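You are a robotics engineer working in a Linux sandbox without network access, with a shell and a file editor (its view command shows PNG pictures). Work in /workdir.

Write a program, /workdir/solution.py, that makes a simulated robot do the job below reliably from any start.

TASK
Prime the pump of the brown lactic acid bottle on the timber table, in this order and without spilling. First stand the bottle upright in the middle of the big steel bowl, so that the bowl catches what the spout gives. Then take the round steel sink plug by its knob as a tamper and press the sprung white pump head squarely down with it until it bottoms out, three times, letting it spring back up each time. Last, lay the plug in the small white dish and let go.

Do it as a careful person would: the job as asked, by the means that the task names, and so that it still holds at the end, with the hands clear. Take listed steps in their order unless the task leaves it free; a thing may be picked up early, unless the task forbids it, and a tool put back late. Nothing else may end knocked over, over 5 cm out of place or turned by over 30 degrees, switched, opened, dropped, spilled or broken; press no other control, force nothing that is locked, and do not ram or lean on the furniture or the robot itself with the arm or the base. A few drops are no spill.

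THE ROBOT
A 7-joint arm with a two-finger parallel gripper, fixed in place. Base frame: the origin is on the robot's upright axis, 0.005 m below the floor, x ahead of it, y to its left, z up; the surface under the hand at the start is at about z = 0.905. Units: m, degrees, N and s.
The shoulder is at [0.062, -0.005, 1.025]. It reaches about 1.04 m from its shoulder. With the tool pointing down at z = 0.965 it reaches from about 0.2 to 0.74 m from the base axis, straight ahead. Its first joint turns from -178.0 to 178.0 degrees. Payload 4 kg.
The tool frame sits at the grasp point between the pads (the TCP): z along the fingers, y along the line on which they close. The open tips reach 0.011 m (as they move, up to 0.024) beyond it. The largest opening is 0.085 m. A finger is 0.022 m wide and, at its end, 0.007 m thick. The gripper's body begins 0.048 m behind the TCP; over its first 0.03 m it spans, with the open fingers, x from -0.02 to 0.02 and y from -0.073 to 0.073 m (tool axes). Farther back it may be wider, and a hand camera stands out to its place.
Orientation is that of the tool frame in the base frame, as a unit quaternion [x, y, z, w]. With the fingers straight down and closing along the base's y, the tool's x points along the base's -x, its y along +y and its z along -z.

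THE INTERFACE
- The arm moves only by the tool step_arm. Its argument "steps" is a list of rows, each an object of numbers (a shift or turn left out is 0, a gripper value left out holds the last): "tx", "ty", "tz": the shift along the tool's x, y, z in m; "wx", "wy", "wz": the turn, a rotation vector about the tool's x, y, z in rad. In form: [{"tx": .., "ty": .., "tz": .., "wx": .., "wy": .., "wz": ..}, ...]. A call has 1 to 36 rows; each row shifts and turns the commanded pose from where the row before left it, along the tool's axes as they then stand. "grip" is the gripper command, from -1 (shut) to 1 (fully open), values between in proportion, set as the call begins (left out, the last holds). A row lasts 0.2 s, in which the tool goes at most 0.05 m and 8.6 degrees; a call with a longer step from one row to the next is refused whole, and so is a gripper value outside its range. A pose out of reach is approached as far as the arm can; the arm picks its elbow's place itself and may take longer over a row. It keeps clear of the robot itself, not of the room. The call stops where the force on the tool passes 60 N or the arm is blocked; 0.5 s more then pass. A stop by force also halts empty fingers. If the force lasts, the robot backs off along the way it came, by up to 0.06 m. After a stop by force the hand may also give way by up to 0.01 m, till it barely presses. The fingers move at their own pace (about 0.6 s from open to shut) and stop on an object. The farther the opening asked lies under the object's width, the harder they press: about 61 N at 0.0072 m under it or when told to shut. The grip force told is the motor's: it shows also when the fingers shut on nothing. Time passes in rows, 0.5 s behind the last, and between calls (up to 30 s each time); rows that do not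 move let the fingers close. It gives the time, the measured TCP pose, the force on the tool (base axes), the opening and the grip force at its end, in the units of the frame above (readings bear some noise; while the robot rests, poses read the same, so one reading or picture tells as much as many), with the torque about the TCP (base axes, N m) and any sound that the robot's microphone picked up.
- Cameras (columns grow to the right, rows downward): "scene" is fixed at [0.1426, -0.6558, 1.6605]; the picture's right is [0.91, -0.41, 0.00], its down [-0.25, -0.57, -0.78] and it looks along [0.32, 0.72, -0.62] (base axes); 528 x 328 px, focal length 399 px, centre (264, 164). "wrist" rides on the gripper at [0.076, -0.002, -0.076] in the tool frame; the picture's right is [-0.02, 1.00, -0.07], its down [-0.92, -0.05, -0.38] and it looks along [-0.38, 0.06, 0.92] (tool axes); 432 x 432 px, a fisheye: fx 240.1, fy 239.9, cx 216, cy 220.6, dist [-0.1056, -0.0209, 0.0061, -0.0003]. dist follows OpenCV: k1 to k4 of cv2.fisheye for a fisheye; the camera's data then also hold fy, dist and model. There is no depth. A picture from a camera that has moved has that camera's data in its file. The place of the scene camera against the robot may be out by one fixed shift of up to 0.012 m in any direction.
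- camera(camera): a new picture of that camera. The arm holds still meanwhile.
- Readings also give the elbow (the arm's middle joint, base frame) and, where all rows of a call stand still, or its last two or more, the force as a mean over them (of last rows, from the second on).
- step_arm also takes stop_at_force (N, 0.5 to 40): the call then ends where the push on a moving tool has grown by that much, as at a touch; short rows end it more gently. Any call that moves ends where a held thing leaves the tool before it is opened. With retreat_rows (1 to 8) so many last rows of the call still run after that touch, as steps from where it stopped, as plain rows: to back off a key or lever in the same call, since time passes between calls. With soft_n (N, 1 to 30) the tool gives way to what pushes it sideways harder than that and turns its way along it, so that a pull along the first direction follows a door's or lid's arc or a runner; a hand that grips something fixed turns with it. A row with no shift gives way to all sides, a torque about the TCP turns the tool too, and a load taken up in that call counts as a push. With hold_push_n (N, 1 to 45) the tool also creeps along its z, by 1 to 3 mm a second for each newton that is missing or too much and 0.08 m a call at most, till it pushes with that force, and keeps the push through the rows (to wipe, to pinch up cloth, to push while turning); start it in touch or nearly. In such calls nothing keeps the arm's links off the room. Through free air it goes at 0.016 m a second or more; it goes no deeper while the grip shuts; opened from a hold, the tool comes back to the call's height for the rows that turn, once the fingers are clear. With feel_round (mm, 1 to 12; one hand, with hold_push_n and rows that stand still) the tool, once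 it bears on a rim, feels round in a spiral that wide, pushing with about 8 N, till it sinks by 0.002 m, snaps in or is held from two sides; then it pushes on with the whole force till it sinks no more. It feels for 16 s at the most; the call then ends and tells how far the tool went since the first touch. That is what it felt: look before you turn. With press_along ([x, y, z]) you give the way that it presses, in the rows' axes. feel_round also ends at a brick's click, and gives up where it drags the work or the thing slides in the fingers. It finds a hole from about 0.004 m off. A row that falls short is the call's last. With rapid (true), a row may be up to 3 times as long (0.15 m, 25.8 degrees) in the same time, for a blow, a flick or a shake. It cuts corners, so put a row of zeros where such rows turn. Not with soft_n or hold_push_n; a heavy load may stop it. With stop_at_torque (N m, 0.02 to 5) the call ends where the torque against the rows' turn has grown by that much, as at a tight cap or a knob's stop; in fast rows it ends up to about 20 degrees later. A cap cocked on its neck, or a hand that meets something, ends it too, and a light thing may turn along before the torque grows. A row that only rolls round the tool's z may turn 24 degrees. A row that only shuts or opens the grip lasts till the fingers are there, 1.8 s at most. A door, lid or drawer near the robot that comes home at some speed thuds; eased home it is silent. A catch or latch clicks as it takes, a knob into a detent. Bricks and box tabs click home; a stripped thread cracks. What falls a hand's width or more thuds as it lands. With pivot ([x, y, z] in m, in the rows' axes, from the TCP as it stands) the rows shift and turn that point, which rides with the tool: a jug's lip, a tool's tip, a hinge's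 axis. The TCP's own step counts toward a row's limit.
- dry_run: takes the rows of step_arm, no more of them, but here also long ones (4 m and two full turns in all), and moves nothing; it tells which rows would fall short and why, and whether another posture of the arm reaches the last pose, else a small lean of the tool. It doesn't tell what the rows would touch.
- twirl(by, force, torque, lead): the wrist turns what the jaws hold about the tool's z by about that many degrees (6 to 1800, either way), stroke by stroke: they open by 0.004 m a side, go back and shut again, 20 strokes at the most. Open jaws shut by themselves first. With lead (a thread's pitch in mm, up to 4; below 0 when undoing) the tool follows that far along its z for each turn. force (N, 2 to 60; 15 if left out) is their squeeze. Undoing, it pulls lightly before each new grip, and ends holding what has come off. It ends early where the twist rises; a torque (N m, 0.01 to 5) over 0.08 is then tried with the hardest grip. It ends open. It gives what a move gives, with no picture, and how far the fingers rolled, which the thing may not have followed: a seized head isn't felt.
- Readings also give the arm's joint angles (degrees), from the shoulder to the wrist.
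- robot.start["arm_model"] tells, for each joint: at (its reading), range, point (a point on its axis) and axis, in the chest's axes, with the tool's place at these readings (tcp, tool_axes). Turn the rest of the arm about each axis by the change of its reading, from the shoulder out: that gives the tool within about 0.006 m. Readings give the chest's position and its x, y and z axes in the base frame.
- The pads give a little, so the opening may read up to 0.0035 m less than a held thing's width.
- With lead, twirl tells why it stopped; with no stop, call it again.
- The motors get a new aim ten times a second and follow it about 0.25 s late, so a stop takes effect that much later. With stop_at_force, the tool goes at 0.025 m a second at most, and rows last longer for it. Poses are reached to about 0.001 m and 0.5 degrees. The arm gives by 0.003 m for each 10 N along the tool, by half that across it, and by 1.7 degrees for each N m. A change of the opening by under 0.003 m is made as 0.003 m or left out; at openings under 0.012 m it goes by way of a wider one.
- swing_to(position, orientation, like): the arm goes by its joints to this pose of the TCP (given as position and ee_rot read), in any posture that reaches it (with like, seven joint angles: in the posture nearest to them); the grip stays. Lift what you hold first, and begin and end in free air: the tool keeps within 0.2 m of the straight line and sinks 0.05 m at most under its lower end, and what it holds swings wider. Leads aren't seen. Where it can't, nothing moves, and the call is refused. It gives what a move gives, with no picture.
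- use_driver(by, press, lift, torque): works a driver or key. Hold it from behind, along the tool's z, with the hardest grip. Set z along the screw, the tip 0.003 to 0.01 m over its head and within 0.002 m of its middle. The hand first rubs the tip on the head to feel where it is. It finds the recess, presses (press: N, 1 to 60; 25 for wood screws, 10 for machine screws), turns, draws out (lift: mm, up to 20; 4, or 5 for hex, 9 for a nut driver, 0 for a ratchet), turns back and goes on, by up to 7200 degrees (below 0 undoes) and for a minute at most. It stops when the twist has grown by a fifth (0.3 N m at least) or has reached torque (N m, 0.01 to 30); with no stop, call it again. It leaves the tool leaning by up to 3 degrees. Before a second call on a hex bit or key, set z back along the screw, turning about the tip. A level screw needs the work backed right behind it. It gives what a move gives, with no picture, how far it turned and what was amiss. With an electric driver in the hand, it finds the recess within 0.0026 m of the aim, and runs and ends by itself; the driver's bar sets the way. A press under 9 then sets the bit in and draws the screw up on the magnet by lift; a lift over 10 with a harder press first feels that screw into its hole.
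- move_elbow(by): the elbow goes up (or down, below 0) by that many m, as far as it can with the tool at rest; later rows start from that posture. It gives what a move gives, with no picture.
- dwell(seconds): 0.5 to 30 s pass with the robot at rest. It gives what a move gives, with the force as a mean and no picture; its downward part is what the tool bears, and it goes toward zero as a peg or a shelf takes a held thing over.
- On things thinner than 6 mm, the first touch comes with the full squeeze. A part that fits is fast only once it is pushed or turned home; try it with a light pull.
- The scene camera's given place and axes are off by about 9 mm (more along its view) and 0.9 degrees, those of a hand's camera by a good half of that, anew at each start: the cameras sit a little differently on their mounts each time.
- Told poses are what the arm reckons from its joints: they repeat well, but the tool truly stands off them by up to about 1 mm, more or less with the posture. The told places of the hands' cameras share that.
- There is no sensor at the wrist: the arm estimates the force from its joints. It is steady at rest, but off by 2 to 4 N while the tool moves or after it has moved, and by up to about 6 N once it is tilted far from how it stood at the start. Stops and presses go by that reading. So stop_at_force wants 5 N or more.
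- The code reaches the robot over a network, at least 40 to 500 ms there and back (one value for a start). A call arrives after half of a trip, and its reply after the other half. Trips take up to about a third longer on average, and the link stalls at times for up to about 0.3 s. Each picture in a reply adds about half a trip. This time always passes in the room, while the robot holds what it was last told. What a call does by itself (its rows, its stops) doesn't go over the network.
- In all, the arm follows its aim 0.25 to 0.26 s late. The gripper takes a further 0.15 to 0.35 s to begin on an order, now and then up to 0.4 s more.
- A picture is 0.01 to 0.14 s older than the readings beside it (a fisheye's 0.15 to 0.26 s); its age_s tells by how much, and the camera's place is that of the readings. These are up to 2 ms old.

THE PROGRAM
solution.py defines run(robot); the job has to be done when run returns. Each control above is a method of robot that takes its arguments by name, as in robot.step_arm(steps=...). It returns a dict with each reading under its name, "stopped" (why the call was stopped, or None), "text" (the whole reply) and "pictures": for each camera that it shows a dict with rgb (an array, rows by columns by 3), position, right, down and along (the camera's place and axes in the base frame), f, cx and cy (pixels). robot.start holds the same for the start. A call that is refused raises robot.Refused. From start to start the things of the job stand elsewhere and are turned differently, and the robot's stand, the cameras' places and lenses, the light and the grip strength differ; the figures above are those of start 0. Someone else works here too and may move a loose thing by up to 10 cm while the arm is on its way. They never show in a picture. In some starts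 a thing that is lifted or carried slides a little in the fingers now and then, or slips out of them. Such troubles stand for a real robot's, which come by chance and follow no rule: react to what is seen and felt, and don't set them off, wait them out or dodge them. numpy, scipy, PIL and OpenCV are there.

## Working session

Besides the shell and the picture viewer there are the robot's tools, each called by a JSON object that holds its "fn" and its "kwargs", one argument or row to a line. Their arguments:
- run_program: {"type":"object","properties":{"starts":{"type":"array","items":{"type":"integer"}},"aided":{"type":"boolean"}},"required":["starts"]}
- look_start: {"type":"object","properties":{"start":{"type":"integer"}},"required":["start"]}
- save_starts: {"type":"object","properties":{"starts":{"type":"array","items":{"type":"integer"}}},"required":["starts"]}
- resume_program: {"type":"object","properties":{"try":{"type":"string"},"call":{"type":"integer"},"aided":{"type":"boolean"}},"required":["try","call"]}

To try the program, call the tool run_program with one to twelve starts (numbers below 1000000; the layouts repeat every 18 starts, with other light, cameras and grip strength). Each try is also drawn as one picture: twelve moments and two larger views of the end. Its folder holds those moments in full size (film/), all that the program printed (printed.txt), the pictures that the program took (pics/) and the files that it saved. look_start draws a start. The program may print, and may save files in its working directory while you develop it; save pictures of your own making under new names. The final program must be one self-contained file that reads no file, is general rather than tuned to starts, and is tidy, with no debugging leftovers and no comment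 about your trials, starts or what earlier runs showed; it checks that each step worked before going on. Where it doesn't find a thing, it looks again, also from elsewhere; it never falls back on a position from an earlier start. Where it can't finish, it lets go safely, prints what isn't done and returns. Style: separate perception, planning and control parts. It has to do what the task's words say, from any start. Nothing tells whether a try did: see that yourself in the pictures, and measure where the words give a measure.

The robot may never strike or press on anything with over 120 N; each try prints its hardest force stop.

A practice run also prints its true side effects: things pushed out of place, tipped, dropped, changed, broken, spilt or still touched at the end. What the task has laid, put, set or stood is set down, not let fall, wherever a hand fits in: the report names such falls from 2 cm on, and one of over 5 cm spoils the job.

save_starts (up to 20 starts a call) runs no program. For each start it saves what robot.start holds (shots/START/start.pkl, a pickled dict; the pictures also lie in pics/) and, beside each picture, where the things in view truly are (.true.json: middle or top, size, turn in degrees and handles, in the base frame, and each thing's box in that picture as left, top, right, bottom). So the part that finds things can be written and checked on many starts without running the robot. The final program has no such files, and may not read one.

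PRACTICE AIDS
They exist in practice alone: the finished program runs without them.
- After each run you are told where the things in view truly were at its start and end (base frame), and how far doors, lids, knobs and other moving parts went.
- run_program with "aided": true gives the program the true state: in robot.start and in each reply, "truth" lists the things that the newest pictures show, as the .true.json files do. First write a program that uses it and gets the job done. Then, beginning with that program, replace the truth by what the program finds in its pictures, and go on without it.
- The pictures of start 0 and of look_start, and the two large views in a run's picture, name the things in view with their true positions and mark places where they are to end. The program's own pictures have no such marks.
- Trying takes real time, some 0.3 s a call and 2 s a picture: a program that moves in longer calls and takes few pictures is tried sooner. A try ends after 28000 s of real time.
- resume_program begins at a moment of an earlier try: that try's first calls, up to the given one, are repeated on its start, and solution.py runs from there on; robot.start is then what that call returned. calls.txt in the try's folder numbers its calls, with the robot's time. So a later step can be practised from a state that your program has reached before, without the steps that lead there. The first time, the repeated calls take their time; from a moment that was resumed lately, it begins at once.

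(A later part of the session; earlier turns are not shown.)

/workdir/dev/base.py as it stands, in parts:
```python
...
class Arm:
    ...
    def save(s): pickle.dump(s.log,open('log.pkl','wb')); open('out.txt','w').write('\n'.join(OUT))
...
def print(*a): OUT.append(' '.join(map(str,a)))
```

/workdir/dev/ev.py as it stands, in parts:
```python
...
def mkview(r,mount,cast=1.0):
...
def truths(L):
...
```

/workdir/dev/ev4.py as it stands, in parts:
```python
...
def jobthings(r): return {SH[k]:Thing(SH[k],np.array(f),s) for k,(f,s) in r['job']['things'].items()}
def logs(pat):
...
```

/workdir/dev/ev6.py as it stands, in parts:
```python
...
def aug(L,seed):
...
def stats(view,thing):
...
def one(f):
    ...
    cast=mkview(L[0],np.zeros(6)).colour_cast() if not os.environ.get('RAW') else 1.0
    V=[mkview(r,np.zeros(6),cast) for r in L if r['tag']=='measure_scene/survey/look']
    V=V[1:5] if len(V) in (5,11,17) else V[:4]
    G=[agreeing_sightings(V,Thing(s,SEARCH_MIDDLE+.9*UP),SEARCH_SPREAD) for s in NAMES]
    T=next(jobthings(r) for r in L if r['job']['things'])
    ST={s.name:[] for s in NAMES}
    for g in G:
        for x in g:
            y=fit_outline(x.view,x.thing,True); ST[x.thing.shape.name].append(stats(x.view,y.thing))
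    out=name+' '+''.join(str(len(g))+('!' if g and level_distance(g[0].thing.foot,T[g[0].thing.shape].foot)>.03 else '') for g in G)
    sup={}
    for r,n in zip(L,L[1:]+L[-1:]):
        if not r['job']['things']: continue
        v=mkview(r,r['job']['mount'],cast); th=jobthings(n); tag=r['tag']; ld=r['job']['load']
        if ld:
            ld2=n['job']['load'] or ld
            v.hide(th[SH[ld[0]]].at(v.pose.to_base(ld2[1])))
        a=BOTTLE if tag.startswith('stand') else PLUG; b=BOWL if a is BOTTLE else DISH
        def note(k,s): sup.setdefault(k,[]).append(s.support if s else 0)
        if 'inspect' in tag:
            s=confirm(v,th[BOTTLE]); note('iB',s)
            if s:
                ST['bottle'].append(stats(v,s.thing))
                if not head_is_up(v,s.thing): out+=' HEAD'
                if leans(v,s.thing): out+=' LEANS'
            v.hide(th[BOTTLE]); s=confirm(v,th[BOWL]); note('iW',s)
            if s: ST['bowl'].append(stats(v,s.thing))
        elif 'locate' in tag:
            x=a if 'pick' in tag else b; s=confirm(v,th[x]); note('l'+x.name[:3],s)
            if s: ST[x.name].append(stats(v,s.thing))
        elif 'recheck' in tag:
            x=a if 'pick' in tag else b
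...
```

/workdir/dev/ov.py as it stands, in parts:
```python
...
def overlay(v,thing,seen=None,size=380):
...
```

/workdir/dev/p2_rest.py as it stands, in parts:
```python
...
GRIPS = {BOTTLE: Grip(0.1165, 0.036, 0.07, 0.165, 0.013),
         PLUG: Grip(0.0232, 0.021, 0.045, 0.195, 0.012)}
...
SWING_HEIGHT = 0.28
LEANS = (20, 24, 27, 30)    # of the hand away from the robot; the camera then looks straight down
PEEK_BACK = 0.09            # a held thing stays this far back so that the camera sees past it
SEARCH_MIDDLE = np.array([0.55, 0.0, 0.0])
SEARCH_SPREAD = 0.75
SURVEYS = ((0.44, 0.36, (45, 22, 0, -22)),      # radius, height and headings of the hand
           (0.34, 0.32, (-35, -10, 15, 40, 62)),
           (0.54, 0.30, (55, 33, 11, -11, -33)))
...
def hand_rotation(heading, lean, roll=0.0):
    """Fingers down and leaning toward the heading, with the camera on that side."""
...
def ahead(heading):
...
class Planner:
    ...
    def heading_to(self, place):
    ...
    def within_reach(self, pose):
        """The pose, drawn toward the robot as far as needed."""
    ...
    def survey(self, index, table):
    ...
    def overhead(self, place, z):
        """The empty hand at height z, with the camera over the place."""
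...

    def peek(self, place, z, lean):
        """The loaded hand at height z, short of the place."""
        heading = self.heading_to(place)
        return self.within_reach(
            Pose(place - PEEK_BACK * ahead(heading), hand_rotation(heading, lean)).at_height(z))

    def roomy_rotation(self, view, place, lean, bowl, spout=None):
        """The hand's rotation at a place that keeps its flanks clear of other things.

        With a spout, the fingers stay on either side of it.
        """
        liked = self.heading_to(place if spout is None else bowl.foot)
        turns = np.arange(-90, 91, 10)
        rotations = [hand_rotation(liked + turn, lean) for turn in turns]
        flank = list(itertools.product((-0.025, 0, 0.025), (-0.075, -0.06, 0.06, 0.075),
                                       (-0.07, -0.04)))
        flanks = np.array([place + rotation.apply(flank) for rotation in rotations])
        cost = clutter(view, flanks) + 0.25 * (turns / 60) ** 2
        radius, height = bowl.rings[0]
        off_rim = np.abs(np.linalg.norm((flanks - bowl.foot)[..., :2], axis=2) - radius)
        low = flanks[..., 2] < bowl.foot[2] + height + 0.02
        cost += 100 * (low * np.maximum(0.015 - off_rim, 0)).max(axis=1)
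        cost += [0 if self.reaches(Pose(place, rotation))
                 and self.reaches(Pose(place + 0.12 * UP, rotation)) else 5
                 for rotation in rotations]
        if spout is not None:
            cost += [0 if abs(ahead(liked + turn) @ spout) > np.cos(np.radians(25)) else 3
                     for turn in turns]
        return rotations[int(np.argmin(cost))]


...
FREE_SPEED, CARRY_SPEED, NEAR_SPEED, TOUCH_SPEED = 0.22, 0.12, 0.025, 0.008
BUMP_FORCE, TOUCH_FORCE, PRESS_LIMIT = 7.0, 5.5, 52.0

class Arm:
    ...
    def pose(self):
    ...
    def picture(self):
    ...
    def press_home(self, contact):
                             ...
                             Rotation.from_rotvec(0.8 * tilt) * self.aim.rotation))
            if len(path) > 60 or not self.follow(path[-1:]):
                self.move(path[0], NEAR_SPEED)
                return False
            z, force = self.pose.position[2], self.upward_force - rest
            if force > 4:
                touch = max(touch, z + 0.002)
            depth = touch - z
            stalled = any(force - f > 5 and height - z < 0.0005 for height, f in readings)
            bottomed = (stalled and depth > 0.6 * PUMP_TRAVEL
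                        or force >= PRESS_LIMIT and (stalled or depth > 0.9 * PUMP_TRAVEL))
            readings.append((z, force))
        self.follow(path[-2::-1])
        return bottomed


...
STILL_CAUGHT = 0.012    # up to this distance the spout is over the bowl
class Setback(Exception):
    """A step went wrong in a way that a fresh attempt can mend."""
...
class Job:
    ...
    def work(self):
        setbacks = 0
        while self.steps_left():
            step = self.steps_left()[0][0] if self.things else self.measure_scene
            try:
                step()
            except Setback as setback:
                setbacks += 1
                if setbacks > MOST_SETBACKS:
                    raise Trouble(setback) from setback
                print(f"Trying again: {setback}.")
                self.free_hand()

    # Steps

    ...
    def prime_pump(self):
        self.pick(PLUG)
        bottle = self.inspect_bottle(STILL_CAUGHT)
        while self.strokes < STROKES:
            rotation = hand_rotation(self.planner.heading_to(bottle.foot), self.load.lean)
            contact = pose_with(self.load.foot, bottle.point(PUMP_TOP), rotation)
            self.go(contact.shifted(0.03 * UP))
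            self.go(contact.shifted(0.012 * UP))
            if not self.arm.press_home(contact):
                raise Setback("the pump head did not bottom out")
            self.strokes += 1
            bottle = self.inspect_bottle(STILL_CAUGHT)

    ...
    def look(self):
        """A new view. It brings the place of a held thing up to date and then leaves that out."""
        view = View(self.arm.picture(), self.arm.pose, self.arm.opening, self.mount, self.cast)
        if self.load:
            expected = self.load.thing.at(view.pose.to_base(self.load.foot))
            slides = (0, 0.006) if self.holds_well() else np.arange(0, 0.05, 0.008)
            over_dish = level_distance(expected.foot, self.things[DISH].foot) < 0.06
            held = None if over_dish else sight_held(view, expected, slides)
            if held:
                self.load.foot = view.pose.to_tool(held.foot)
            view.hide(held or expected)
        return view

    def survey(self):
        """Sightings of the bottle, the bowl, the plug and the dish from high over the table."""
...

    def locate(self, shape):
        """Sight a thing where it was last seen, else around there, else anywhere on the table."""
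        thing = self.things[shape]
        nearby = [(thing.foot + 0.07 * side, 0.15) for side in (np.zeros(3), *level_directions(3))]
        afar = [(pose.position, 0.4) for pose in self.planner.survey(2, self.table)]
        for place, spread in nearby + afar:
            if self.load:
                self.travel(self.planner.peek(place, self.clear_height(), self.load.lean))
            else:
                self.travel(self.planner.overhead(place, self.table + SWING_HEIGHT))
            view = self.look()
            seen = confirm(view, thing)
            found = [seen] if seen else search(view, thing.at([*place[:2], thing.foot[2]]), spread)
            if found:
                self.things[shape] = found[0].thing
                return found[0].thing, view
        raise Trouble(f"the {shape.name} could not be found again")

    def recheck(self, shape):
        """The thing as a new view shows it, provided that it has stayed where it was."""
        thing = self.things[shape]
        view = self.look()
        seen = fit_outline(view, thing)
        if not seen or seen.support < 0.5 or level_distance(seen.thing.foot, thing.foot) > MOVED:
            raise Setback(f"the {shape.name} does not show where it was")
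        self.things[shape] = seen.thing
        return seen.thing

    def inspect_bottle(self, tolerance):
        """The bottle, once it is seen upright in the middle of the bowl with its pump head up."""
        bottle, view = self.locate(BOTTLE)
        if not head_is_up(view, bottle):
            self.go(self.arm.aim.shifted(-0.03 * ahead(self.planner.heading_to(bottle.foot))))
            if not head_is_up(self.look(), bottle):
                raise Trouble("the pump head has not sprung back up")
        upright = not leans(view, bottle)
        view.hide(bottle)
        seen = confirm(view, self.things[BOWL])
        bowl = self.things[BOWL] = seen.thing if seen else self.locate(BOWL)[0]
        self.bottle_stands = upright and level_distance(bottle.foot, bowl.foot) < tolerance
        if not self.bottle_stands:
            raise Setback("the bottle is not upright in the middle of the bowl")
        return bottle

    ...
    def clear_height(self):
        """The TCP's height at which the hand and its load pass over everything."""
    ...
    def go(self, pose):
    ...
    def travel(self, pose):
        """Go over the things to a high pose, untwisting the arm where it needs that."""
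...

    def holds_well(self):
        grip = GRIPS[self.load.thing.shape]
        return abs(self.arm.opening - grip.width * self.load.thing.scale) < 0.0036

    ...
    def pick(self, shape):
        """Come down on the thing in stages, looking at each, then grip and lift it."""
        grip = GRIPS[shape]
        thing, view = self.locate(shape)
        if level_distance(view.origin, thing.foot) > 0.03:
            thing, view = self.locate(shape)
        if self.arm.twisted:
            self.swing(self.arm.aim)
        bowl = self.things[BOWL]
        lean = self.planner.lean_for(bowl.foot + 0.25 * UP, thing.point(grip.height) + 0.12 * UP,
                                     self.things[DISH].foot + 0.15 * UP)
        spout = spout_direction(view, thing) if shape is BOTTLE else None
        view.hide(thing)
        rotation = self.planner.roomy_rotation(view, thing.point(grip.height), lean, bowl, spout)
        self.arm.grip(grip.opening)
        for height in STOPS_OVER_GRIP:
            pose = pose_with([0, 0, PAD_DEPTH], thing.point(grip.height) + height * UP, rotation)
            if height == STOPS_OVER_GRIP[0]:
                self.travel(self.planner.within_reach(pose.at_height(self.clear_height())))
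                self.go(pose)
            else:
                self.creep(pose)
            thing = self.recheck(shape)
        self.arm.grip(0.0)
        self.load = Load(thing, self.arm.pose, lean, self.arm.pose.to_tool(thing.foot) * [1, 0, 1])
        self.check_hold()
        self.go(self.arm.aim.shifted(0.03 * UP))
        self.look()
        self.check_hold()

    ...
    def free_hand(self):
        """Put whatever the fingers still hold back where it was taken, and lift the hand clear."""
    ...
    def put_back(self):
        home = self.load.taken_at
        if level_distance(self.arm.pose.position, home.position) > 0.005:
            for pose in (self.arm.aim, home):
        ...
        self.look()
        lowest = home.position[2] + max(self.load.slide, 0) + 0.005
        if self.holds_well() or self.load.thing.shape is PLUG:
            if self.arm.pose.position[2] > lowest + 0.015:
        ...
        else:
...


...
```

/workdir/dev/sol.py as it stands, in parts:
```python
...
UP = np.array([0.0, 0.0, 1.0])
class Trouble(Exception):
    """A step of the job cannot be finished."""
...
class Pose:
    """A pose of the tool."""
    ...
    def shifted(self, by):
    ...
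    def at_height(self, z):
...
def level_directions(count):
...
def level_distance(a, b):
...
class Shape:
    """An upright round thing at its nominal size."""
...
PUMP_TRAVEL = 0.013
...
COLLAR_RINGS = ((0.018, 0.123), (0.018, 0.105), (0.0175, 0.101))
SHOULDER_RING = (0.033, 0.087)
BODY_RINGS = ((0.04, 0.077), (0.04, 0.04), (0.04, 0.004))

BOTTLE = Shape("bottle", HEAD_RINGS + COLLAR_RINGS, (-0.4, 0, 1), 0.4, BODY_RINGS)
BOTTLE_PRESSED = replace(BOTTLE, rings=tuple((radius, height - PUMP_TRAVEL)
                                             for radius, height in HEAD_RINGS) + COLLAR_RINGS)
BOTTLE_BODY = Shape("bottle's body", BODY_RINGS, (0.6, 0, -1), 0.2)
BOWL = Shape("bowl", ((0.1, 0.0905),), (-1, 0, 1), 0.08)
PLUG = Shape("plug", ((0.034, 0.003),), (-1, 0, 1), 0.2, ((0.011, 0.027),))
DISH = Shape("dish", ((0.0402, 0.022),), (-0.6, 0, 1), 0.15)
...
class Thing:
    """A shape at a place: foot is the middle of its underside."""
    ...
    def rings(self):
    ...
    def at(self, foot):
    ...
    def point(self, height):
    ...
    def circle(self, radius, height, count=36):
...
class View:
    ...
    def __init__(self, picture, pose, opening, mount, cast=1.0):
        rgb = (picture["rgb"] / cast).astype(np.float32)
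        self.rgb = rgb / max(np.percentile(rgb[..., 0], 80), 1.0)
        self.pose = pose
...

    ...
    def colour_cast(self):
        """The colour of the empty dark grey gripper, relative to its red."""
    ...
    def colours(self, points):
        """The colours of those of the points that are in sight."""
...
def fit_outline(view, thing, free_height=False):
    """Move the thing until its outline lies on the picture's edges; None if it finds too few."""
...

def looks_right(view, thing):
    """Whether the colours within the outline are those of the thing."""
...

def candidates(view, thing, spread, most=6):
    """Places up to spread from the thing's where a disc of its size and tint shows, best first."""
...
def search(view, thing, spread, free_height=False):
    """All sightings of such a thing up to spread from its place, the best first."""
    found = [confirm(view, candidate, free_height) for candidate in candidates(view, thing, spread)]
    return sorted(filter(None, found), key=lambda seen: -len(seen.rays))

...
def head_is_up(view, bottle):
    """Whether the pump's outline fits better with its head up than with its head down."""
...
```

View /workdir/dev/z.png

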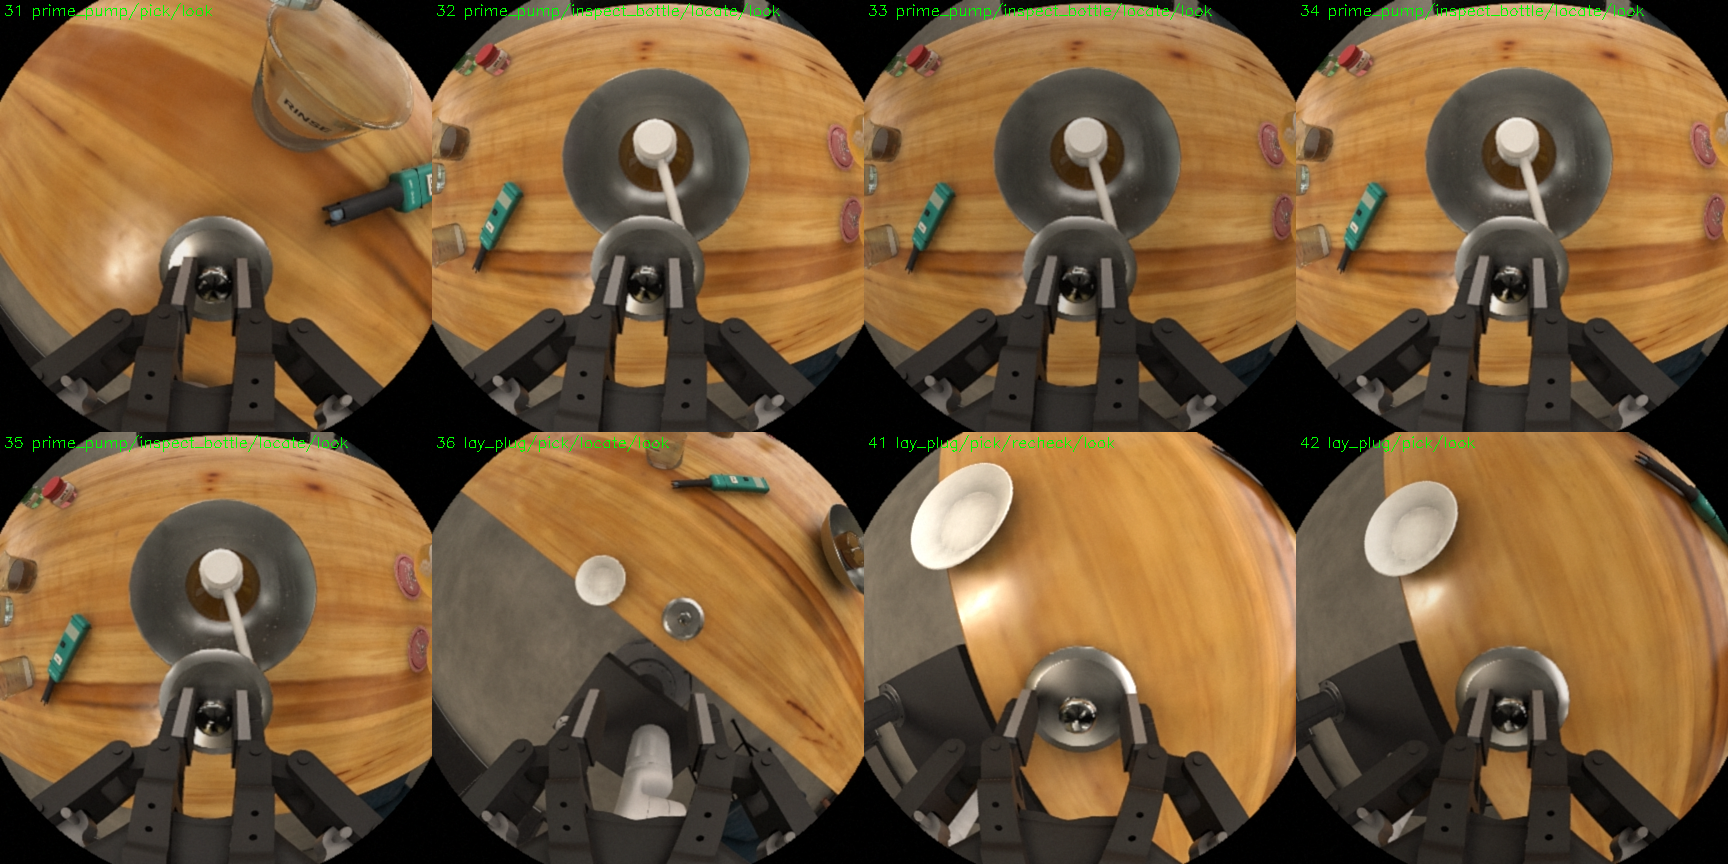

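```bash
cd /workdir/dev; ls ../runs/009_start49; cat > ev8.py <<'E'
from ev6 import *
def feats(v,t):
    out=stats(v,t)
    g=v.rgb[...,1]
    if t.shape is PLUG:
        k=v.colours(np.vstack([t.circle(r,.025,16) for r in (.002,.004,.006,.008,.01)]))
        out+= [np.std(k[:,1])/np.mean(k[:,1]),np.median(k[:,2]/np.maximum(k[:,0],1e-3))] if len(k)>10 else [np.nan]*2
    elif t.shape is BOTTLE:
        c=v.colours(t.circle(*SHOULDER_RING)); c=c[c[:,1]<.55*out[2]/out[3]]
        out+=[len(c)/36,np.sort(c[:,2]/np.maximum(c[:,0],1e-3))[min(12,len(c)-1)] if len(c) else np.nan]
    else: out+=[0,0]
    return out
def one(f):
    name=f.split('/')[3]; L=pickle.load(open(f,'rb')); aug(L,1)
    cast=mkview(L[0],np.zeros(6)).colour_cast()
    if 'job' in L[0]:
        r=next(r for r in L if r['job']['things']); T={s:t.foot for s,t in jobthings(r).items()}; m=r['job']['mount']
        if name=='009_start49': T[PLUG]=np.array([.336,.173,.898])
        V=[(i,r) for i,r in enumerate(L) if r['tag'].startswith('measure')]
    else:
        T=truths(L)[5]; m=np.zeros(6); V=[(i,r) for i,r in enumerate(L) if r['tag'] in('survey','bowl','cal')]
    R=[]
    for i,r in V:
        v=mkview(r,m,cast)
        for k,s in enumerate(NAMES):
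            t=Thing(s,SEARCH_MIDDLE+T[PLUG][2]*UP)
            for c in candidates(v,t,SEARCH_SPREAD):
                x=fit_outline(v,c,True)
                if not x or x.support<.55: continue
                d=np.linalg.norm(c.point(s.rings[0][1])-v.origin)
                if abs(x.thing.foot[2]-c.foot[2])>.012+.1*d: continue
                R.append([k,level_distance(c.foot,T[s])<.03,x.support,(x.thing.foot[2]-c.foot[2])/d,level_distance(v.origin,c.foot)/(v.origin[2]-c.foot[2]),*feats(v,x.thing),int(name.split('start')[1]),i,*c.foot[:2]])
    return R
if __name__=='__main__':
    R=np.array(sum(Pool(2).map(one,sorted(glob.glob(f'/workdir/runs/{sys.argv[1]}*/log.pkl'))),[]),float); np.save('cand.npy',R)
    print('sup dz/d obl b/r r/g dark d/b x1 x2')
    for k,s in enumerate(NAMES):
        for tr in (1,0):
            X=R[(R[:,0]==k)&(R[:,1]==tr)][:,2:11]; print(s.name,tr,len(X))
            if len(X):
                for p in (0,5,50,95,100): print('   ',p,np.nanpercentile(X,p,axis=0))
E
export OMP_NUM_THREADS=1; time python3 ev8.py '00[5689]'
```

```text
calls.txt
film
film.png
log.pkl
out.txt
pics
printed.txt
solution.py
sup dz/d obl b/r r/g dark d/b x1 x2
bottle 1 232
    0 [ 0.62 -0.02  0.    0.95  0.9   0.93  0.76  0.28  0.16]
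    5 [ 0.84 -0.02  0.    0.97  0.92  0.99  0.87  0.53  0.19]
    50 [0.94 0.01 0.02 1.02 0.99 1.13 0.94 0.94 0.29]
    95 [0.96 0.03 0.93 1.1  1.   1.27 0.99 0.97 0.42]
    100 [1.   0.09 1.31 1.2  1.05 1.36 1.   0.97 0.76]
bottle 0 20
    0 [ 0.57 -0.13  0.18  0.87  0.96  0.39  0.29  0.    0.21]
    5 [ 0.57 -0.12  0.19  0.87  0.97  0.44  0.31  0.    0.21]
    50 [0.6  0.03 0.66 0.97 0.99 0.65 0.68 0.5  0.36]
    95 [0.72 0.07 1.06 1.03 1.02 0.94 0.88 0.89 0.72]
    100 [0.89 0.13 1.15 1.07 1.03 0.94 0.9  0.94 0.86]
bowl 1 239
    0 [ 0.62 -0.04  0.    0.87  0.94  0.19  0.24  0.    0.  ]
    5 [ 0.79 -0.02  0.01  0.94  0.95  0.26  0.31  0.    0.  ]
    50 [ 1.   -0.    0.62  0.98  0.97  0.31  0.47  0.    0.  ]
    95 [1.   0.01 1.01 1.02 0.99 0.37 0.67 0.   0.  ]
    100 [1.   0.04 1.18 1.04 1.02 0.4  0.76 0.   0.  ]
bowl 0 8
    0 [ 0.55 -0.07  0.71  0.56  0.94  0.09  0.1   0.    0.  ]
    5 [ 0.56 -0.07  0.83  0.61  0.94  0.11  0.12  0.    0.  ]
    50 [ 0.61 -0.    2.25  1.    0.97  0.19  0.27  0.    0.  ]
    95 [0.71 0.08 2.28 1.03 1.12 0.56 0.54 0.   0.  ]
    100 [0.71 0.08 2.29 1.03 1.15 0.63 0.56 0.   0.  ]
plug 1 172
    0 [ 0.61 -0.07  0.07  0.78  0.94  0.21  0.19  0.06  0.66]
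    5 [ 0.74 -0.02  0.16  0.83  0.97  0.3   0.29  0.21  0.86]
    50 [ 1.   -0.    0.69  0.94  1.    0.41  0.46  0.31  0.95]
    95 [1.   0.02 1.44 1.03 1.05 0.56 0.64 0.45 1.02]
    100 [1.   0.07 1.66 1.07 1.07 0.72 0.87 0.53 1.05]
plug 0 197
    0 [ 0.55 -0.14  0.    0.46  0.43  0.04  0.17  0.    0.46]
    5 [ 0.57 -0.12  0.02  0.54  0.54  0.26  0.29  0.    0.53]
    50 [0.8  0.01 1.19 0.96 1.   0.56 0.7  0.05 0.71]
    95 [1.   0.1  2.04 1.48 1.28 1.16 0.95 0.17 1.05]
    100 [1.   0.11 2.57 2.17 1.4  1.27 0.98 0.52 1.29]
dish 1 180
    0 [ 0.86 -0.02  0.04  0.72  0.94  0.2   0.16  0.    0.  ]
    5 [ 0.99 -0.01  0.23  0.9   0.96  0.83  0.75  0.    0.  ]
    50 [1.   0.01 1.18 0.97 1.   0.94 0.8  0.   0.  ]
    95 [1.   0.04 2.16 1.01 1.02 1.05 0.88 0.   0.  ]
    100 [1.   0.07 2.41 1.04 1.06 1.18 0.95 0.   0.  ]
dish 0 124
    0 [ 0.55 -0.12  0.42  0.3   0.53  0.21  0.28  0.    0.  ]
    5 [ 0.57 -0.1   0.51  0.57  0.96  0.29  0.4   0.    0.  ]
    50 [0.83 0.05 0.89 0.68 1.32 0.46 0.6  0.   0.  ]
    95 [1.   0.1  1.68 1.03 1.48 1.04 0.89 0.   0.  ]
    100 [1.   0.13 2.72 1.65 1.6  1.16 0.98 0.   0.  ]
real	1m11.736s
user	2m3.444s
sys	0m5.788s
```

```bash
cd /workdir/dev; cat > ev9.py <<'E'
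import numpy as np
np.set_printoptions(precision=2,suppress=True,linewidth=200)
R=np.load('cand.npy'); k,tr,sup,dz,obl,br,rg,dark,db,x1,x2=R[:,:11].T
neutral=(br>.72)&(br<1.4)&(rg>.8)&(rg<1.2)
white=(dark>.6)&(db>.68)
ok=neutral&np.choose(k.astype(int),[white&(x1>.35)&(x2<.55),~white,~white&(x1>.16),white])
print('k tr sup dz/d obl b/r r/g dark d/b x1 x2')
for i in range(4):
    print('false pass');print(R[(k==i)&ok&(tr==0)]); print('true fail',((k==i)&(tr==1)).sum());print(R[(k==i)&~ok&(tr==1)&~np.isnan(br)])
E
python3 ev9.py
```

```text
k tr sup dz/d obl b/r r/g dark d/b x1 x2
false pass
[[ 0.    0.    0.65  0.    0.56  1.02  0.98  0.94  0.85  0.39  0.44 29.    4.    0.56 -0.23]
 [ 0.    0.    0.61  0.06  0.51  0.97  0.99  0.82  0.76  0.58  0.39 32.    2.    0.45 -0.22]
 [ 0.    0.    0.89 -0.01  1.05  0.99  0.99  0.94  0.9   0.39  0.35 37.    0.    0.53 -0.12]
 [ 0.    0.    0.58  0.06  0.67  0.98  0.99  0.68  0.69  0.67  0.33 37.    1.    0.54 -0.12]
 [ 0.    0.    0.59  0.05  0.65  1.03  0.96  0.65  0.68  0.78  0.22 42.    1.    0.49 -0.11]
 [ 0.    0.    0.71 -0.08  0.8   0.97  1.    0.88  0.88  0.5   0.26 46.    1.    0.47 -0.19]
 [ 0.    0.    0.57  0.02  1.15  0.95  1.01  0.68  0.68  0.42  0.37 47.    0.    0.52 -0.19]
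 [ 0.    0.    0.58 -0.12  0.73  0.94  1.02  0.85  0.76  0.94  0.21 48.    1.    0.49 -0.16]
 [ 0.    0.    0.61  0.04  0.82  1.01  0.99  0.88  0.82  0.42  0.33 50.    1.    0.45 -0.2 ]]
true fail 232
[[ 0.    1.    0.99  0.04  1.13  1.06  1.    1.28  1.    0.28  0.61  4.    0.    0.5  -0.19]
 [ 0.    1.    0.99  0.03  1.15  1.06  1.    1.28  1.    0.28  0.61  4.    0.    0.5  -0.2 ]
 [ 0.    1.    0.98 -0.02  0.52  0.98  0.99  1.21  0.95  0.42  0.6  26.    2.    0.44 -0.21]
 [ 0.    1.    0.85  0.02  1.18  1.06  1.    1.17  0.99  0.28  0.65 37.    0.    0.54 -0.17]
 [ 0.    1.    1.   -0.01  0.6   1.06  0.98  1.07  0.94  0.36  0.65 41.    1.    0.48 -0.09]
 [ 0.    1.    0.96 -0.    0.91  0.96  0.99  1.15  0.95  0.28  0.68 46.    1.    0.46 -0.24]
 [ 0.    1.    0.94 -0.02  0.93  1.04  0.98  1.27  0.96  0.33  0.76 50.    1.    0.44 -0.25]]
false pass
[[ 1.    0.    0.69  0.02  2.24  1.03  0.95  0.16  0.15  0.    0.    4.    6.    0.73  0.52]
 [ 1.    0.    0.6  -0.06  2.25  0.78  1.    0.13  0.19  0.    0.   24.    6.    0.61  0.58]
 [ 1.    0.    0.6   0.08  1.05  1.02  0.96  0.24  0.35  0.    0.   32.    1.    0.71  0.62]
 [ 1.    0.    0.55 -0.03  0.71  1.01  0.99  0.63  0.56  0.    0.   41.    1.    0.39 -0.12]
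 [ 1.    0.    0.71  0.07  2.27  1.    0.94  0.43  0.5   0.    0.   46.    6.    0.73  0.47]
 [ 1.    0.    0.62 -0.06  2.29  0.99  0.94  0.09  0.1   0.    0.   48.    6.    0.71  0.52]]
true fail 239
[]
false pass
[[ 2.    0.    0.7  -0.11  0.94  0.96  1.03  0.19  0.39  0.52  1.03 26.    0.    0.71  0.65]
 [ 2.    0.    0.72 -0.07  1.54  1.39  0.81  0.2   0.88  0.21  0.97 27.    4.    0.3  -0.41]
 [ 2.    0.    0.61  0.01  0.75  0.73  1.09  0.45  0.74  0.23  0.7  42.    1.    0.69  0.49]
 [ 2.    0.    0.56  0.02  0.72  0.72  1.13  0.4   0.58  0.17  0.72 49.    0.    0.74  0.41]]
true fail 172
[[ 2.    1.    1.    0.03  0.87  0.97  1.01  0.55  0.68   nan   nan  4.    4.    0.55  0.21]
 [ 2.    1.    1.    0.    1.25  1.    0.98  0.33  0.36   nan   nan 26.    7.    0.59  0.15]
 [ 2.    1.    1.    0.02  0.61  0.9   1.03  0.57  0.84   nan   nan 29.    2.    0.41  0.23]
 [ 2.    1.    1.    0.01  1.61  0.99  0.98  0.62  0.62   nan   nan 32.    7.    0.4   0.26]
 [ 2.    1.    0.92 -0.06  0.5   0.87  1.02  0.68  0.5    nan   nan 34.    2.    0.4   0.17]
 [ 2.    1.    1.   -0.04  0.56  0.94  1.01  0.61  0.55  0.06  0.89 37.    2.    0.4   0.2 ]
 [ 2.    1.    1.   -0.04  1.02  0.99  1.    0.72  0.62   nan   nan 37.    4.    0.4   0.2 ]
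 [ 2.    1.    1.   -0.    1.25  0.97  1.    0.6   0.69   nan   nan 38.    7.    0.36  0.18]
 [ 2.    1.    0.7  -0.01  0.99  1.    0.98  0.34  0.44   nan   nan 39.    3.    0.44  0.28]
 [ 2.    1.    1.    0.04  1.13  0.97  0.98  0.46  0.51   nan   nan 43.    5.    0.37  0.3 ]
 [ 2.    1.    1.    0.02  0.6   0.96  1.01  0.56  0.47  0.16  0.99 47.    2.    0.4   0.24]
 [ 2.    1.    1.    0.    0.7   0.85  1.05  0.48  0.87   nan   nan 48.    2.    0.36  0.26]
 [ 2.    1.    1.    0.02  1.55  1.07  0.96  0.56  0.54   nan   nan 48.    7.    0.35  0.26]]
false pass
[[ 3.    0.    1.    0.1   1.87  1.03  0.94  1.12  0.91  0.    0.    0.    1.    0.65 -0.65]
 [ 3.    0.    1.   -0.07  1.69  1.01  0.98  1.12  0.87  0.    0.    2.    0.    0.68 -0.38]
 [ 3.    0.    1.   -0.01  2.01  0.99  1.    0.94  0.89  0.    0.    5.    6.    0.4   0.57]
 [ 3.    0.    0.63  0.05  0.42  0.98  1.    1.02  0.86  0.    0.   24.    3.    0.62 -0.35]
 [ 3.    0.    0.6   0.06  0.49  0.97  1.    1.03  0.98  0.    0.   27.    3.    0.6  -0.39]
 [ 3.    0.    0.88 -0.07  1.84  0.85  1.05  0.64  0.69  0.    0.   32.    7.    0.57  0.32]
 [ 3.    0.    0.93  0.11  1.69  1.03  1.    1.05  0.88  0.    0.   37.    0.    0.59 -0.4 ]
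 [ 3.    0.    0.58  0.03  0.51  1.03  0.98  0.94  0.9   0.    0.   41.    3.    0.61 -0.38]
 [ 3.    0.    0.86 -0.04  1.14  1.19  0.9   0.98  0.81  0.    0.   40.    1.    0.47 -0.34]
 [ 3.    0.    0.62  0.06  0.42  1.01  0.96  1.04  0.87  0.    0.   42.    3.    0.63 -0.35]
 [ 3.    0.    0.58  0.01  0.53  0.96  1.    0.92  0.86  0.    0.   43.    3.    0.66 -0.38]
 [ 3.    0.    1.   -0.11  1.09  0.97  0.98  0.63  0.7   0.    0.   43.    5.    0.37  0.28]
 [ 3.    0.    0.93 -0.05  1.91  0.83  1.05  0.63  0.71  0.    0.   44.    7.    0.57  0.37]
 [ 3.    0.    0.59  0.04  0.44  1.08  0.95  1.    0.9   0.    0.   45.    3.    0.6  -0.38]
 [ 3.    0.    0.77 -0.    1.26  0.95  1.    0.87  0.72  0.    0.   46.    1.    0.42 -0.4 ]
 [ 3.    0.    0.56 -0.1   0.69  0.92  1.01  1.01  0.86  0.    0.   46.    3.    0.64 -0.49]
 [ 3.    0.    0.57 -0.09  0.71  0.92  1.01  0.96  0.85  0.    0.   46.    3.    0.79 -0.38]
 [ 3.    0.    0.85 -0.02  0.98  1.03  0.98  1.16  0.92  0.    0.   47.    4.    0.44 -0.36]
 [ 3.    0.    0.59 -0.01  0.56  0.92  1.01  1.06  0.86  0.    0.   48.    3.    0.59 -0.44]
 [ 3.    0.    0.59 -0.11  0.72  1.02  0.99  0.98  0.88  0.    0.   49.    3.    0.6  -0.52]
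 [ 3.    0.    0.88  0.07  1.3   1.03  0.99  1.06  0.81  0.    0.   50.    1.    0.39 -0.42]
 [ 3.    0.    0.57 -0.11  0.71  1.    1.    1.02  0.88  0.    0.   50.    3.    0.61 -0.51]]
true fail 180
[[ 3.    1.    0.93  0.01  0.49  0.72  1.06  0.2   0.16  0.    0.   32.    1.    0.3   0.27]]
```

```bash
cd /workdir/dev; python3 - <<'E'
def sub(s,a,b):
    assert s.count(a)==1,(s.count(a),a); return s.replace(a,b)
s=open('p1_perception.py').read()
s=sub(s,'BODY_RINGS = ((0.04, 0.077), (0.04, 0.04), (0.04, 0.004))','BODY_RINGS = ((0.0395, 0.075), (0.0395, 0.04), (0.0395, 0.004))')
s=sub(s,'BODY_RINGS, (0.6, 0, -1), 0.2)','BODY_RINGS, (1.5, 0, -2.5), 0.2)')
s=sub(s,'''BOTTLE = Shape("bottle"''','''BOTTLE = Shape("bottle"''')
s=sub(s,'''SHOULDER_RING = (0.033, 0.087)
''','''SHOULDER_RING = (0.033, 0.087)
''')
s=sub(s,'''
BOTTLE = Shape(''','''KNOB_RING = (0.011, 0.025)

BOTTLE = Shape(''')
s=sub(s,'0.2, ((0.011, 0.027),))','0.2, (KNOB_RING,))')
a=s.index('def looks_right'); b=s.index('def candidates')
s=s[:a]+'''def colours_within(view, thing, ring, parts):
    """The colours in sight on circles that are so many parts as wide as a ring of the thing."""
    radius, height = ring
    return view.colours(np.vstack([thing.circle(part * radius, height) for part in parts])).T


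def looks_right(view, thing):
    """Whether the thing shows white or steel as it should, with its brown body or its shiny knob."""
    parts = (0.7, 0.8, 0.9) if thing.shape is BOWL else (0.15, 0.3, 0.45, 0.6, 0.75)
    red, green, blue = colours_within(view, thing, thing.shape.rings[0], parts)
    if len(red) < 10:
        return True
    if np.mean((np.abs(blue - red) < 0.3 * red) & (np.abs(green - red) < 0.2 * red)) < 0.6:
        return False
    darkest, brightest = np.percentile(green, [5, 90])
    white = darkest > 0.6 and darkest > 0.67 * brightest
    if thing.shape is BOTTLE:
        red, green, blue = colours_within(view, thing, SHOULDER_RING, (1,))
        brown = (blue < 0.58 * red) & (green < 0.55 * brightest)
        return white and brown.sum() > 0.35 * len(brown)
    if thing.shape is PLUG:
        _, green, _ = colours_within(view, thing, KNOB_RING, (0.2, 0.4, 0.6, 0.8, 1))
        return not white and (len(green) < 60 or green.std() > 0.13 * green.mean())
    return white == (thing.shape is DISH)


def confirm(view, thing, free_height=False, support=0.55):
    """The sighting of a thing that stands about where it is expected, else None."""
    seen = fit_outline(view, thing, free_height)
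    if seen is None or seen.support < support or not looks_right(view, seen.thing):
        return None
    distance = np.linalg.norm(thing.point(thing.shape.rings[0][1]) - view.origin)
    return seen if abs(seen.thing.foot[2] - thing.foot[2]) < 0.012 + 0.08 * distance else None


'''+s[b:]
s=sub(s,'''    found = [confirm(view, candidate, free_height) for candidate in candidates(view, thing, spread)]
''','''    found = [confirm(view, candidate, free_height, support=0.68)
             for candidate in candidates(view, thing, spread)]
''')
open('p1_perception.py','w').write(s)

s=open('p2_rest.py').read()
s=sub(s,'''PEEK_BACK = 0.09            # a held thing stays this far back so that the camera sees past it
''','''PEEK_ASIDE = {BOTTLE: 0.09, BOWL: 0.0, DISH: 0.1}   # a load stays this far off to be seen past
''')
s=sub(s,'SURVEYS = ((0.44, 0.36, (45, 22, 0, -22)), ','SURVEYS = ((0.39, 0.36, (48, 24, 0, -24)), ')
s=sub(s,'(0.34, 0.32, (-35, -10, 15, 40, 62))','(0.31, 0.32, (-35, -10, 15, 40, 62))')
a=s.index('    def peek'); b=s.index('    def roomy_rotation')
s=s[:a]+'''    def peek(self, place, side, aside, z, lean):
        """The loaded hand at height z, so far aside from the place toward a side."""
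        spot = place + (side - place) * aside / max(level_distance(side, place), 0.01)
        return self.within_reach(
            Pose(spot, hand_rotation(self.heading_to(spot), lean)).at_height(z))

'''+s[b:]
s=sub(s,'7.0, 5.5, 52.0','7.0, 5.5, 50.0')
s=sub(s,'''            stalled = any(force - f > 5 and height - z < 0.0005 for height, f in readings)
            bottomed = (stalled and depth > 0.6 * PUMP_TRAVEL
                        or force >= PRESS_LIMIT and (stalled or depth > 0.9 * PUMP_TRAVEL))
''','''            stalled = any(force - f > 7 and height - z < 0.0006 for height, f in readings)
            bottomed = depth > 0.6 * PUMP_TRAVEL and (stalled or force >= PRESS_LIMIT)
''')
s=sub(s,'''                print(f"Trying again: {setback}.")
                self.free_hand()
''','''                print(f"Trying again: {setback}.")
                if not self.holds_well():
                    self.free_hand()
''')
s=sub(s,'''            bottle = self.inspect_bottle(STILL_CAUGHT)

    def lay_plug(self):
        if self.load is None:
            self.pick(PLUG)
''','''            bottle = self.inspect_bottle(STILL_CAUGHT)
            if not any(head_is_up(self.look(), bottle) for _ in range(4)):
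                raise Trouble("the pump head has not sprung back up")

    def lay_plug(self):
        self.pick(PLUG)
''')
s=sub(s,"slides = (0, 0.006) if self.holds_well() else","slides = (0, 0.006) if self.grips_right_part() else")
a=s.index('    def locate'); b=s.index('    def recheck')
s=s[:a]+'''    def look_for(self, shape, place):
        """A view from high over a place. On its way to the dish, a load stays over the table."""
        if self.load:
            side = self.things[BOWL].foot if shape is DISH else self.planner.shoulder
            self.travel(self.planner.peek(place, side, PEEK_ASIDE[shape], self.clear_height(),
                                          self.load.lean))
        else:
            self.travel(self.planner.overhead(place, self.table + SWING_HEIGHT))
        return self.look()

    def guesses(self, thing):
        """The thing where it was last seen, then its likes around there, then farther off."""
        yield thing
        nearby = [(thing.foot + 0.07 * side, 0.16) for side in (np.zeros(3), *level_directions(3))]
        afar = [(pose.position, 0.4) for pose in self.planner.survey(2, self.table)]
        for place, spread in nearby + afar:
            view = self.look_for(thing.shape, place)
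            for seen in search(view, thing.at([*place[:2], thing.foot[2]]), spread)[:2]:
                yield seen.thing

    def locate(self, shape):
        """The thing as a view from over it shows it, and that view."""
        for guess in self.guesses(self.things[shape]):
            view = self.look_for(shape, guess.foot)
            seen = confirm(view, guess)
            if seen:
                self.things[shape] = seen.thing
                return seen.thing, view
        raise Trouble(f"the {shape.name} could not be found again")

'''+s[b:]
s=sub(s,'''        """The bottle, once it is seen upright in the middle of the bowl with its pump head up."""
        bottle, view = self.locate(BOTTLE)
        if not head_is_up(view, bottle):
            self.go(self.arm.aim.shifted(-0.03 * ahead(self.planner.heading_to(bottle.foot))))
            if not head_is_up(self.look(), bottle):
                raise Trouble("the pump head has not sprung back up")
''','''        """The bottle, once it is seen upright in the middle of the bowl."""
        bottle, view = self.locate(BOTTLE)
''')
a=s.index('    def holds_well'); b=s.index('        if self.arm.twisted')
s=s[:a]+'''    def grips_right_part(self):
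        thing = self.load.thing
        return abs(self.arm.opening - GRIPS[thing.shape].width * thing.scale) < 0.0036

    def holds_well(self):
        return (self.load is not None and self.grips_right_part()
                and self.load.slide < GRIPS[self.load.thing.shape].slack)

    def check_hold(self):
        if self.load and not self.holds_well():
            raise Setback(f"the {self.load.thing.shape.name} has slipped in or out of the fingers")

    def pick(self, shape):
        """Come down on the thing in stages, looking at each, then grip and lift it."""
        if self.holds_well() and self.load.thing.shape is shape:
            return
        self.free_hand()
        grip = GRIPS[shape]
        thing, view = self.locate(shape)
'''+s[b:]
s=sub(s,'''                print(f"Trying again: {setback}.")
                if not self.holds_well():
                    self.free_hand()
''','''                print(f"Trying again: {setback}.")
''')
s=sub(s,"if self.holds_well() or self.load.thing.shape is PLUG:","if self.grips_right_part() or self.load.thing.shape is PLUG:")
s=sub(s,"max(self.load.slide, 0) + 0.005","max(self.load.slide, 0) + 0.002")
open('p2_rest.py','w').write(s)
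s=open('ev6.py').read()
s=s.replace("ST[x.thing.shape.name].append(stats(x.view,y.thing))","y and ST[x.thing.shape.name].append(stats(x.view,y.thing))")
s=s.replace("if not head_is_up(v,s.thing): out+=' HEAD'","""if ld:
                    u,d=(fit_outline(v,replace(s.thing,shape=q)) for q in (BOTTLE,BOTTLE_PRESSED)); sup.setdefault('hd',[]).append(u.support-(d.support if d else 0))
                q=fit_outline(v,replace(s.thing,shape=BOTTLE_BODY)); note('body',q); sup.setdefault('off',[]).append(-level_distance(q.thing.foot,s.thing.foot)*1e3 if q else 0)""")
open('ev6.py','w').write(s)
E
cat p1_perception.py p2_rest.py > sol.py; export OMP_NUM_THREADS=1; python3 ev6.py '00[89]'; for a in bn hw dcn; do echo $a; AUG=$a python3 ev6.py '00[89]' | grep -v '^[a-z]' | python3 -c "
import sys,re
for l in sys.stdin:
    w=l.split(); bad=[x for x in w[2:] if not x.startswith(('off','body')) and (not re.search(r'\d',x) or float(re.search(r'-?\d\.\d+',x).group())<(.12 if x.startswith('hd') else .6))]
    print(w[0][9:],w[1],*bad,end=' | ')
print()"; done
```

```text
008_start36 3424 lbot0.94 rbot0.87 lbow1.00 rbow1.00 iB0.88 body0.79 off-0.22 iW0.99 lplu0.80 rplu0.64 hd0.35 ldis1.00 rdis1.00
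008_start37 4434 lbot0.94 rbot0.63 lbow1.00 rbow1.00 iB0.88 body0.48 off-1.81 iW0.99 lplu1.00 rplu0.60 hd0.38 ldis1.00 rdis0.93
008_start41 3442 lbot0.94 rbot0.84 lbow1.00 rbow1.00 iB0.92 body0.74 off-0.31 iW0.97 lplu1.00 rplu1.00 hd0.40 ldis1.00 rdis1.00
009_start38 3423 lbot0.94 rbot0.91 lbow1.00 rbow1.00 iB0.87 body0.73 off-1.34 iW0.99 lplu1.00 rplu1.00 hd0.25 ldis1.00 rdis1.00
009_start39 3434 lbot0.93 rbot0.79 lbow1.00 rbow0.91 iB0.89 body0.79 off-0.61 iW0.78 lplu0.96 rplu0.98 hd0.25 ldis1.00 rdis1.00
009_start40 3443 lbot0.94 rbot0.90 lbow1.00 rbow1.00 iB0.84 body0.77 off-0.53 iW0.99 lplu0.84 rplu1.00 hd0.24 ldis1.00 rdis1.00
009_start42 3443 lbot0.93 rbot0.80 lbow1.00 rbow0.91 iB0.90 body0.93 off-0.41 iW0.90 lplu0.00 rplu1.00 hd0.34 ldis1.00 rdis1.00
009_start43 3434 lbot0.94 rbot0.82 lbow1.00 rbow1.00 iB0.93 body0.77 off-0.56 iW0.99 lplu1.00 rplu0.69 hd0.34 ldis1.00 rdis1.00
009_start44 2444 lbot0.94 rbot0.84 lbow1.00 rbow1.00 iB0.92 body0.90 off-0.65 iW0.99 lplu1.00 rplu1.00 hd0.32 ldis1.00 rdis1.00
009_start45 3443 lbot0.94 rbot0.87 lbow1.00 rbow0.96 iB0.89 body0.79 off-0.70 iW0.97 lplu1.00 rplu1.00 hd0.37 ldis1.00 rdis1.00
009_start46 3434 lbot0.95 rbot0.80 lbow1.00 rbow0.96 iB0.88 body0.85 off-0.38 iW0.88 lplu1.00 rplu0.96 hd0.34 ldis1.00 rdis1.00
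009_start47 3444 lbot0.94 rbot0.87 lbow1.00 rbow1.00 iB0.85 body0.66 off-1.22 iW0.99 lplu0.78 rplu0.59 hd0.33 ldis1.00 rdis1.00
009_start48 3424 lbot0.92 rbot0.83 lbow1.00 rbow1.00 iB0.92 body0.81 off-0.35 iW0.99 lplu0.98 rplu0.59 hd0.34 ldis1.00 rdis0.98
009_start49 242!4 lbot0.87 rbot0.85 lbow1.00 rbow0.98 iB0.92 body0.84 off-0.45 iW0.99 lplu0.00 rplu1.00 hd0.32 ldis1.00 rdis1.00
009_start50 3432 lbot0.94 rbot0.76 lbow1.00 rbow1.00 iB0.92 body0.83 off-0.42 iW0.98 lplu1.00 rplu0.60 hd0.36 ldis1.00 rdis1.00
bottle [0.94 0.89 0.93 0.79] [0.95 0.9  0.97 0.85] [1.16 1.   1.21 0.98] [1.24 1.01 1.26 0.99]
bowl [0.87 0.94 0.19 0.3 ] [0.93 0.96 0.26 0.35] [1.01 1.   0.34 0.72] [1.04 1.02 0.36 0.79]
plug [0.77 0.97 0.26 0.28] [0.82 0.98 0.31 0.33] [0.98 1.06 0.5  0.63] [1.03 1.07 0.61 0.67]
dish [0.88 0.94 0.81 0.75] [0.89 0.96 0.84 0.76] [1.02 1.02 1.01 0.87] [1.03 1.02 1.07 0.88]
bn
36 3424 | 37 4424 | 41 3442 | 38 3423 | 39 3434 | 40 3443 | 42 3343 lplu0.00 | 43 3434 | 44 2444 | 45 3443 | 46 3334 | 47 3424 | 48 3424 | 49 242!4 lplu0.00 | 50 3442 | 
hw
36 1!424 lbot0.00 iB0.00 | 37 0424 lbot0.00 iB0.00 rplu0.58 | 41 3442 | 38 3423 | 39 3424 iB0.00 | 40 0441 lbot0.00 iB0.00 | 42 3443 lplu0.00 | 43 3434 | 44 2444 | 45 0442 lbot0.00 iB0.00 ldis0.00 | 46 3424 lbot0.00 iB0.00 | 47 3434 rplu0.59 | 48 3424 | 49 242!4 lplu0.00 | 50 3432 | 
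dcn
36 3424 | 37 4434 rplu0.54 | 41 3442 | 38 3423 | 39 3334 | 40 3443 | 42 3343 lbow0.00 lplu0.00 | 43 3434 | 44 2444 | 45 3443 | 46 3334 | 47 3444 | 48 3424 | 49 232!4 lplu0.00 | 50 3442 | 
```

```bash
cd /workdir/dev; python3 - <<'E'
s=open('p1_perception.py').read()
s=s.replace('rgb = (picture["rgb"] / cast).astype(np.float32)','rgb = np.minimum(picture["rgb"] / cast, 255 / np.max(cast)).astype(np.float32)')
open('p1_perception.py','w').write(s)
E
cat p1_perception.py p2_rest.py > sol.py
cat > ev7.py <<'E'
from ev4 import *
from ov import overlay
O=[]
for name,L in logs(sys.argv[1]):
    cast=mkview(L[0],np.zeros(6)).colour_cast()
    for i,r in enumerate(L[:-1]):
        if r['tag'].endswith('pick/recheck/look') and 'locate' not in L[i+1]['tag']:
            v=mkview(r,r['job']['mount'],cast); b=jobthings(r)[BOTTLE if r['tag'][0]=='s' else PLUG]
            s=fit_outline(v,b)
            if s.support<.8:
                a=overlay(v,s.thing,s,300); cv2.putText(a,f'{name[9:]} {i} {s.support:.2f}',(3,15),0,.5,(255,0,255),1); O.append((s.support,a))
O=[a for _,a in sorted(O,key=lambda x:x[0])[:10]]
cv2.imwrite('z.png',np.vstack([np.hstack(O[r:r+5]) for r in range(0,10,5)]))
E
python3 ev7.py '00[89]'
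```

```text
(no output)
```

View /workdir/dev/z.png

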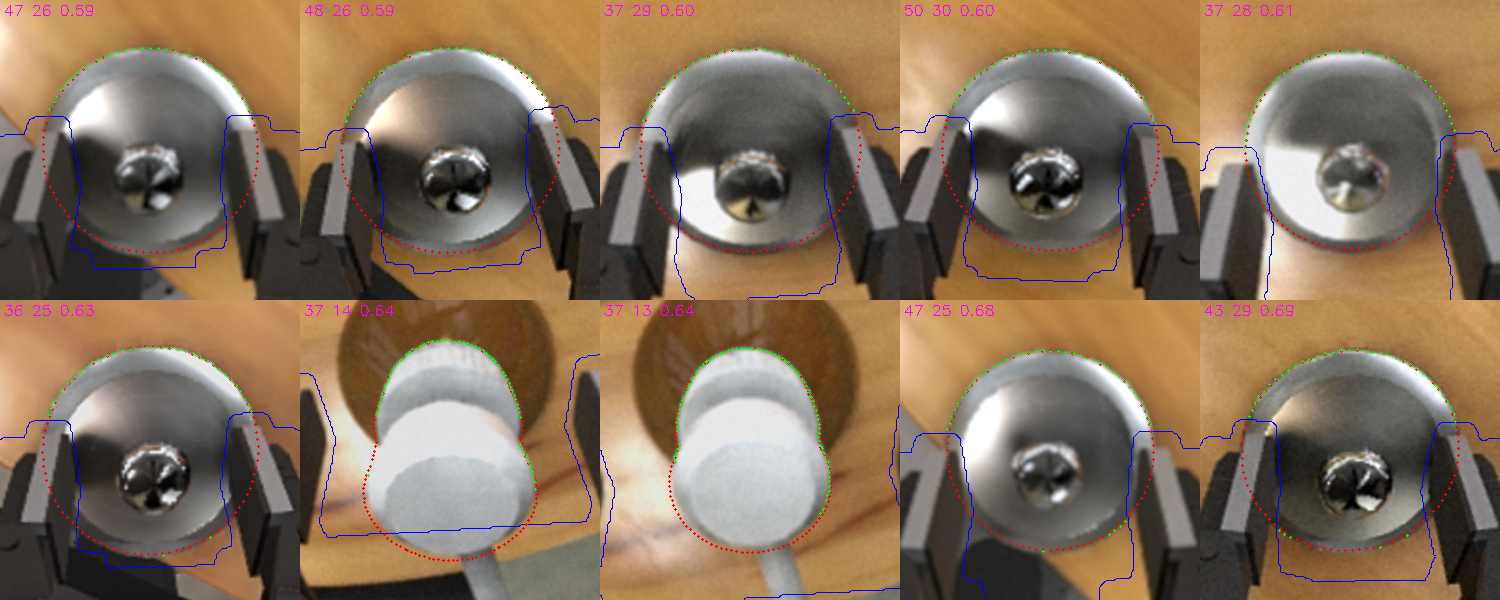

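```bash
cd /workdir/dev; cat > ev7.py <<'E'
from ev4 import *
rng=np.random.default_rng(0); F=[]
for name,L in logs(sys.argv[1]):
    cast=mkview(L[0],np.zeros(6)).colour_cast()
    for i,r in enumerate(L[:-1]):
        if r['tag'].endswith('pick/recheck/look'):
            v=mkview(r,r['job']['mount'],cast); b=jobthings(r)[BOTTLE if r['tag'][0]=='s' else PLUG]
            if 'locate' in L[i+1]['tag']:
                s=fit_outline(v,b); print(name,i,s and (s.support,level_distance(s.thing.foot,b.foot)))
            else:
                for k in range(12):
                    c=b.at(b.foot+rng.uniform(.012,.1)*ahead(rng.uniform(0,360))); s=fit_outline(v,c)
                    F.append(s.support if s and level_distance(s.thing.foot,c.foot)<.005 else 0)
print(len(F),np.sort(F)[-15:])
E
python3 ev7.py '00[89]'
```

```text
008_start37 23 None
009_start40 23 None
009_start43 23 None
009_start49 38 (np.float64(0.36666666666666664), 0.0028063571382803253)
009_start50 24 None
1728 [0.25 0.26 0.27 0.27 0.28 0.31 0.32 0.32 0.37 0.37 0.38 0.38 0.4  0.43 0.44]
```

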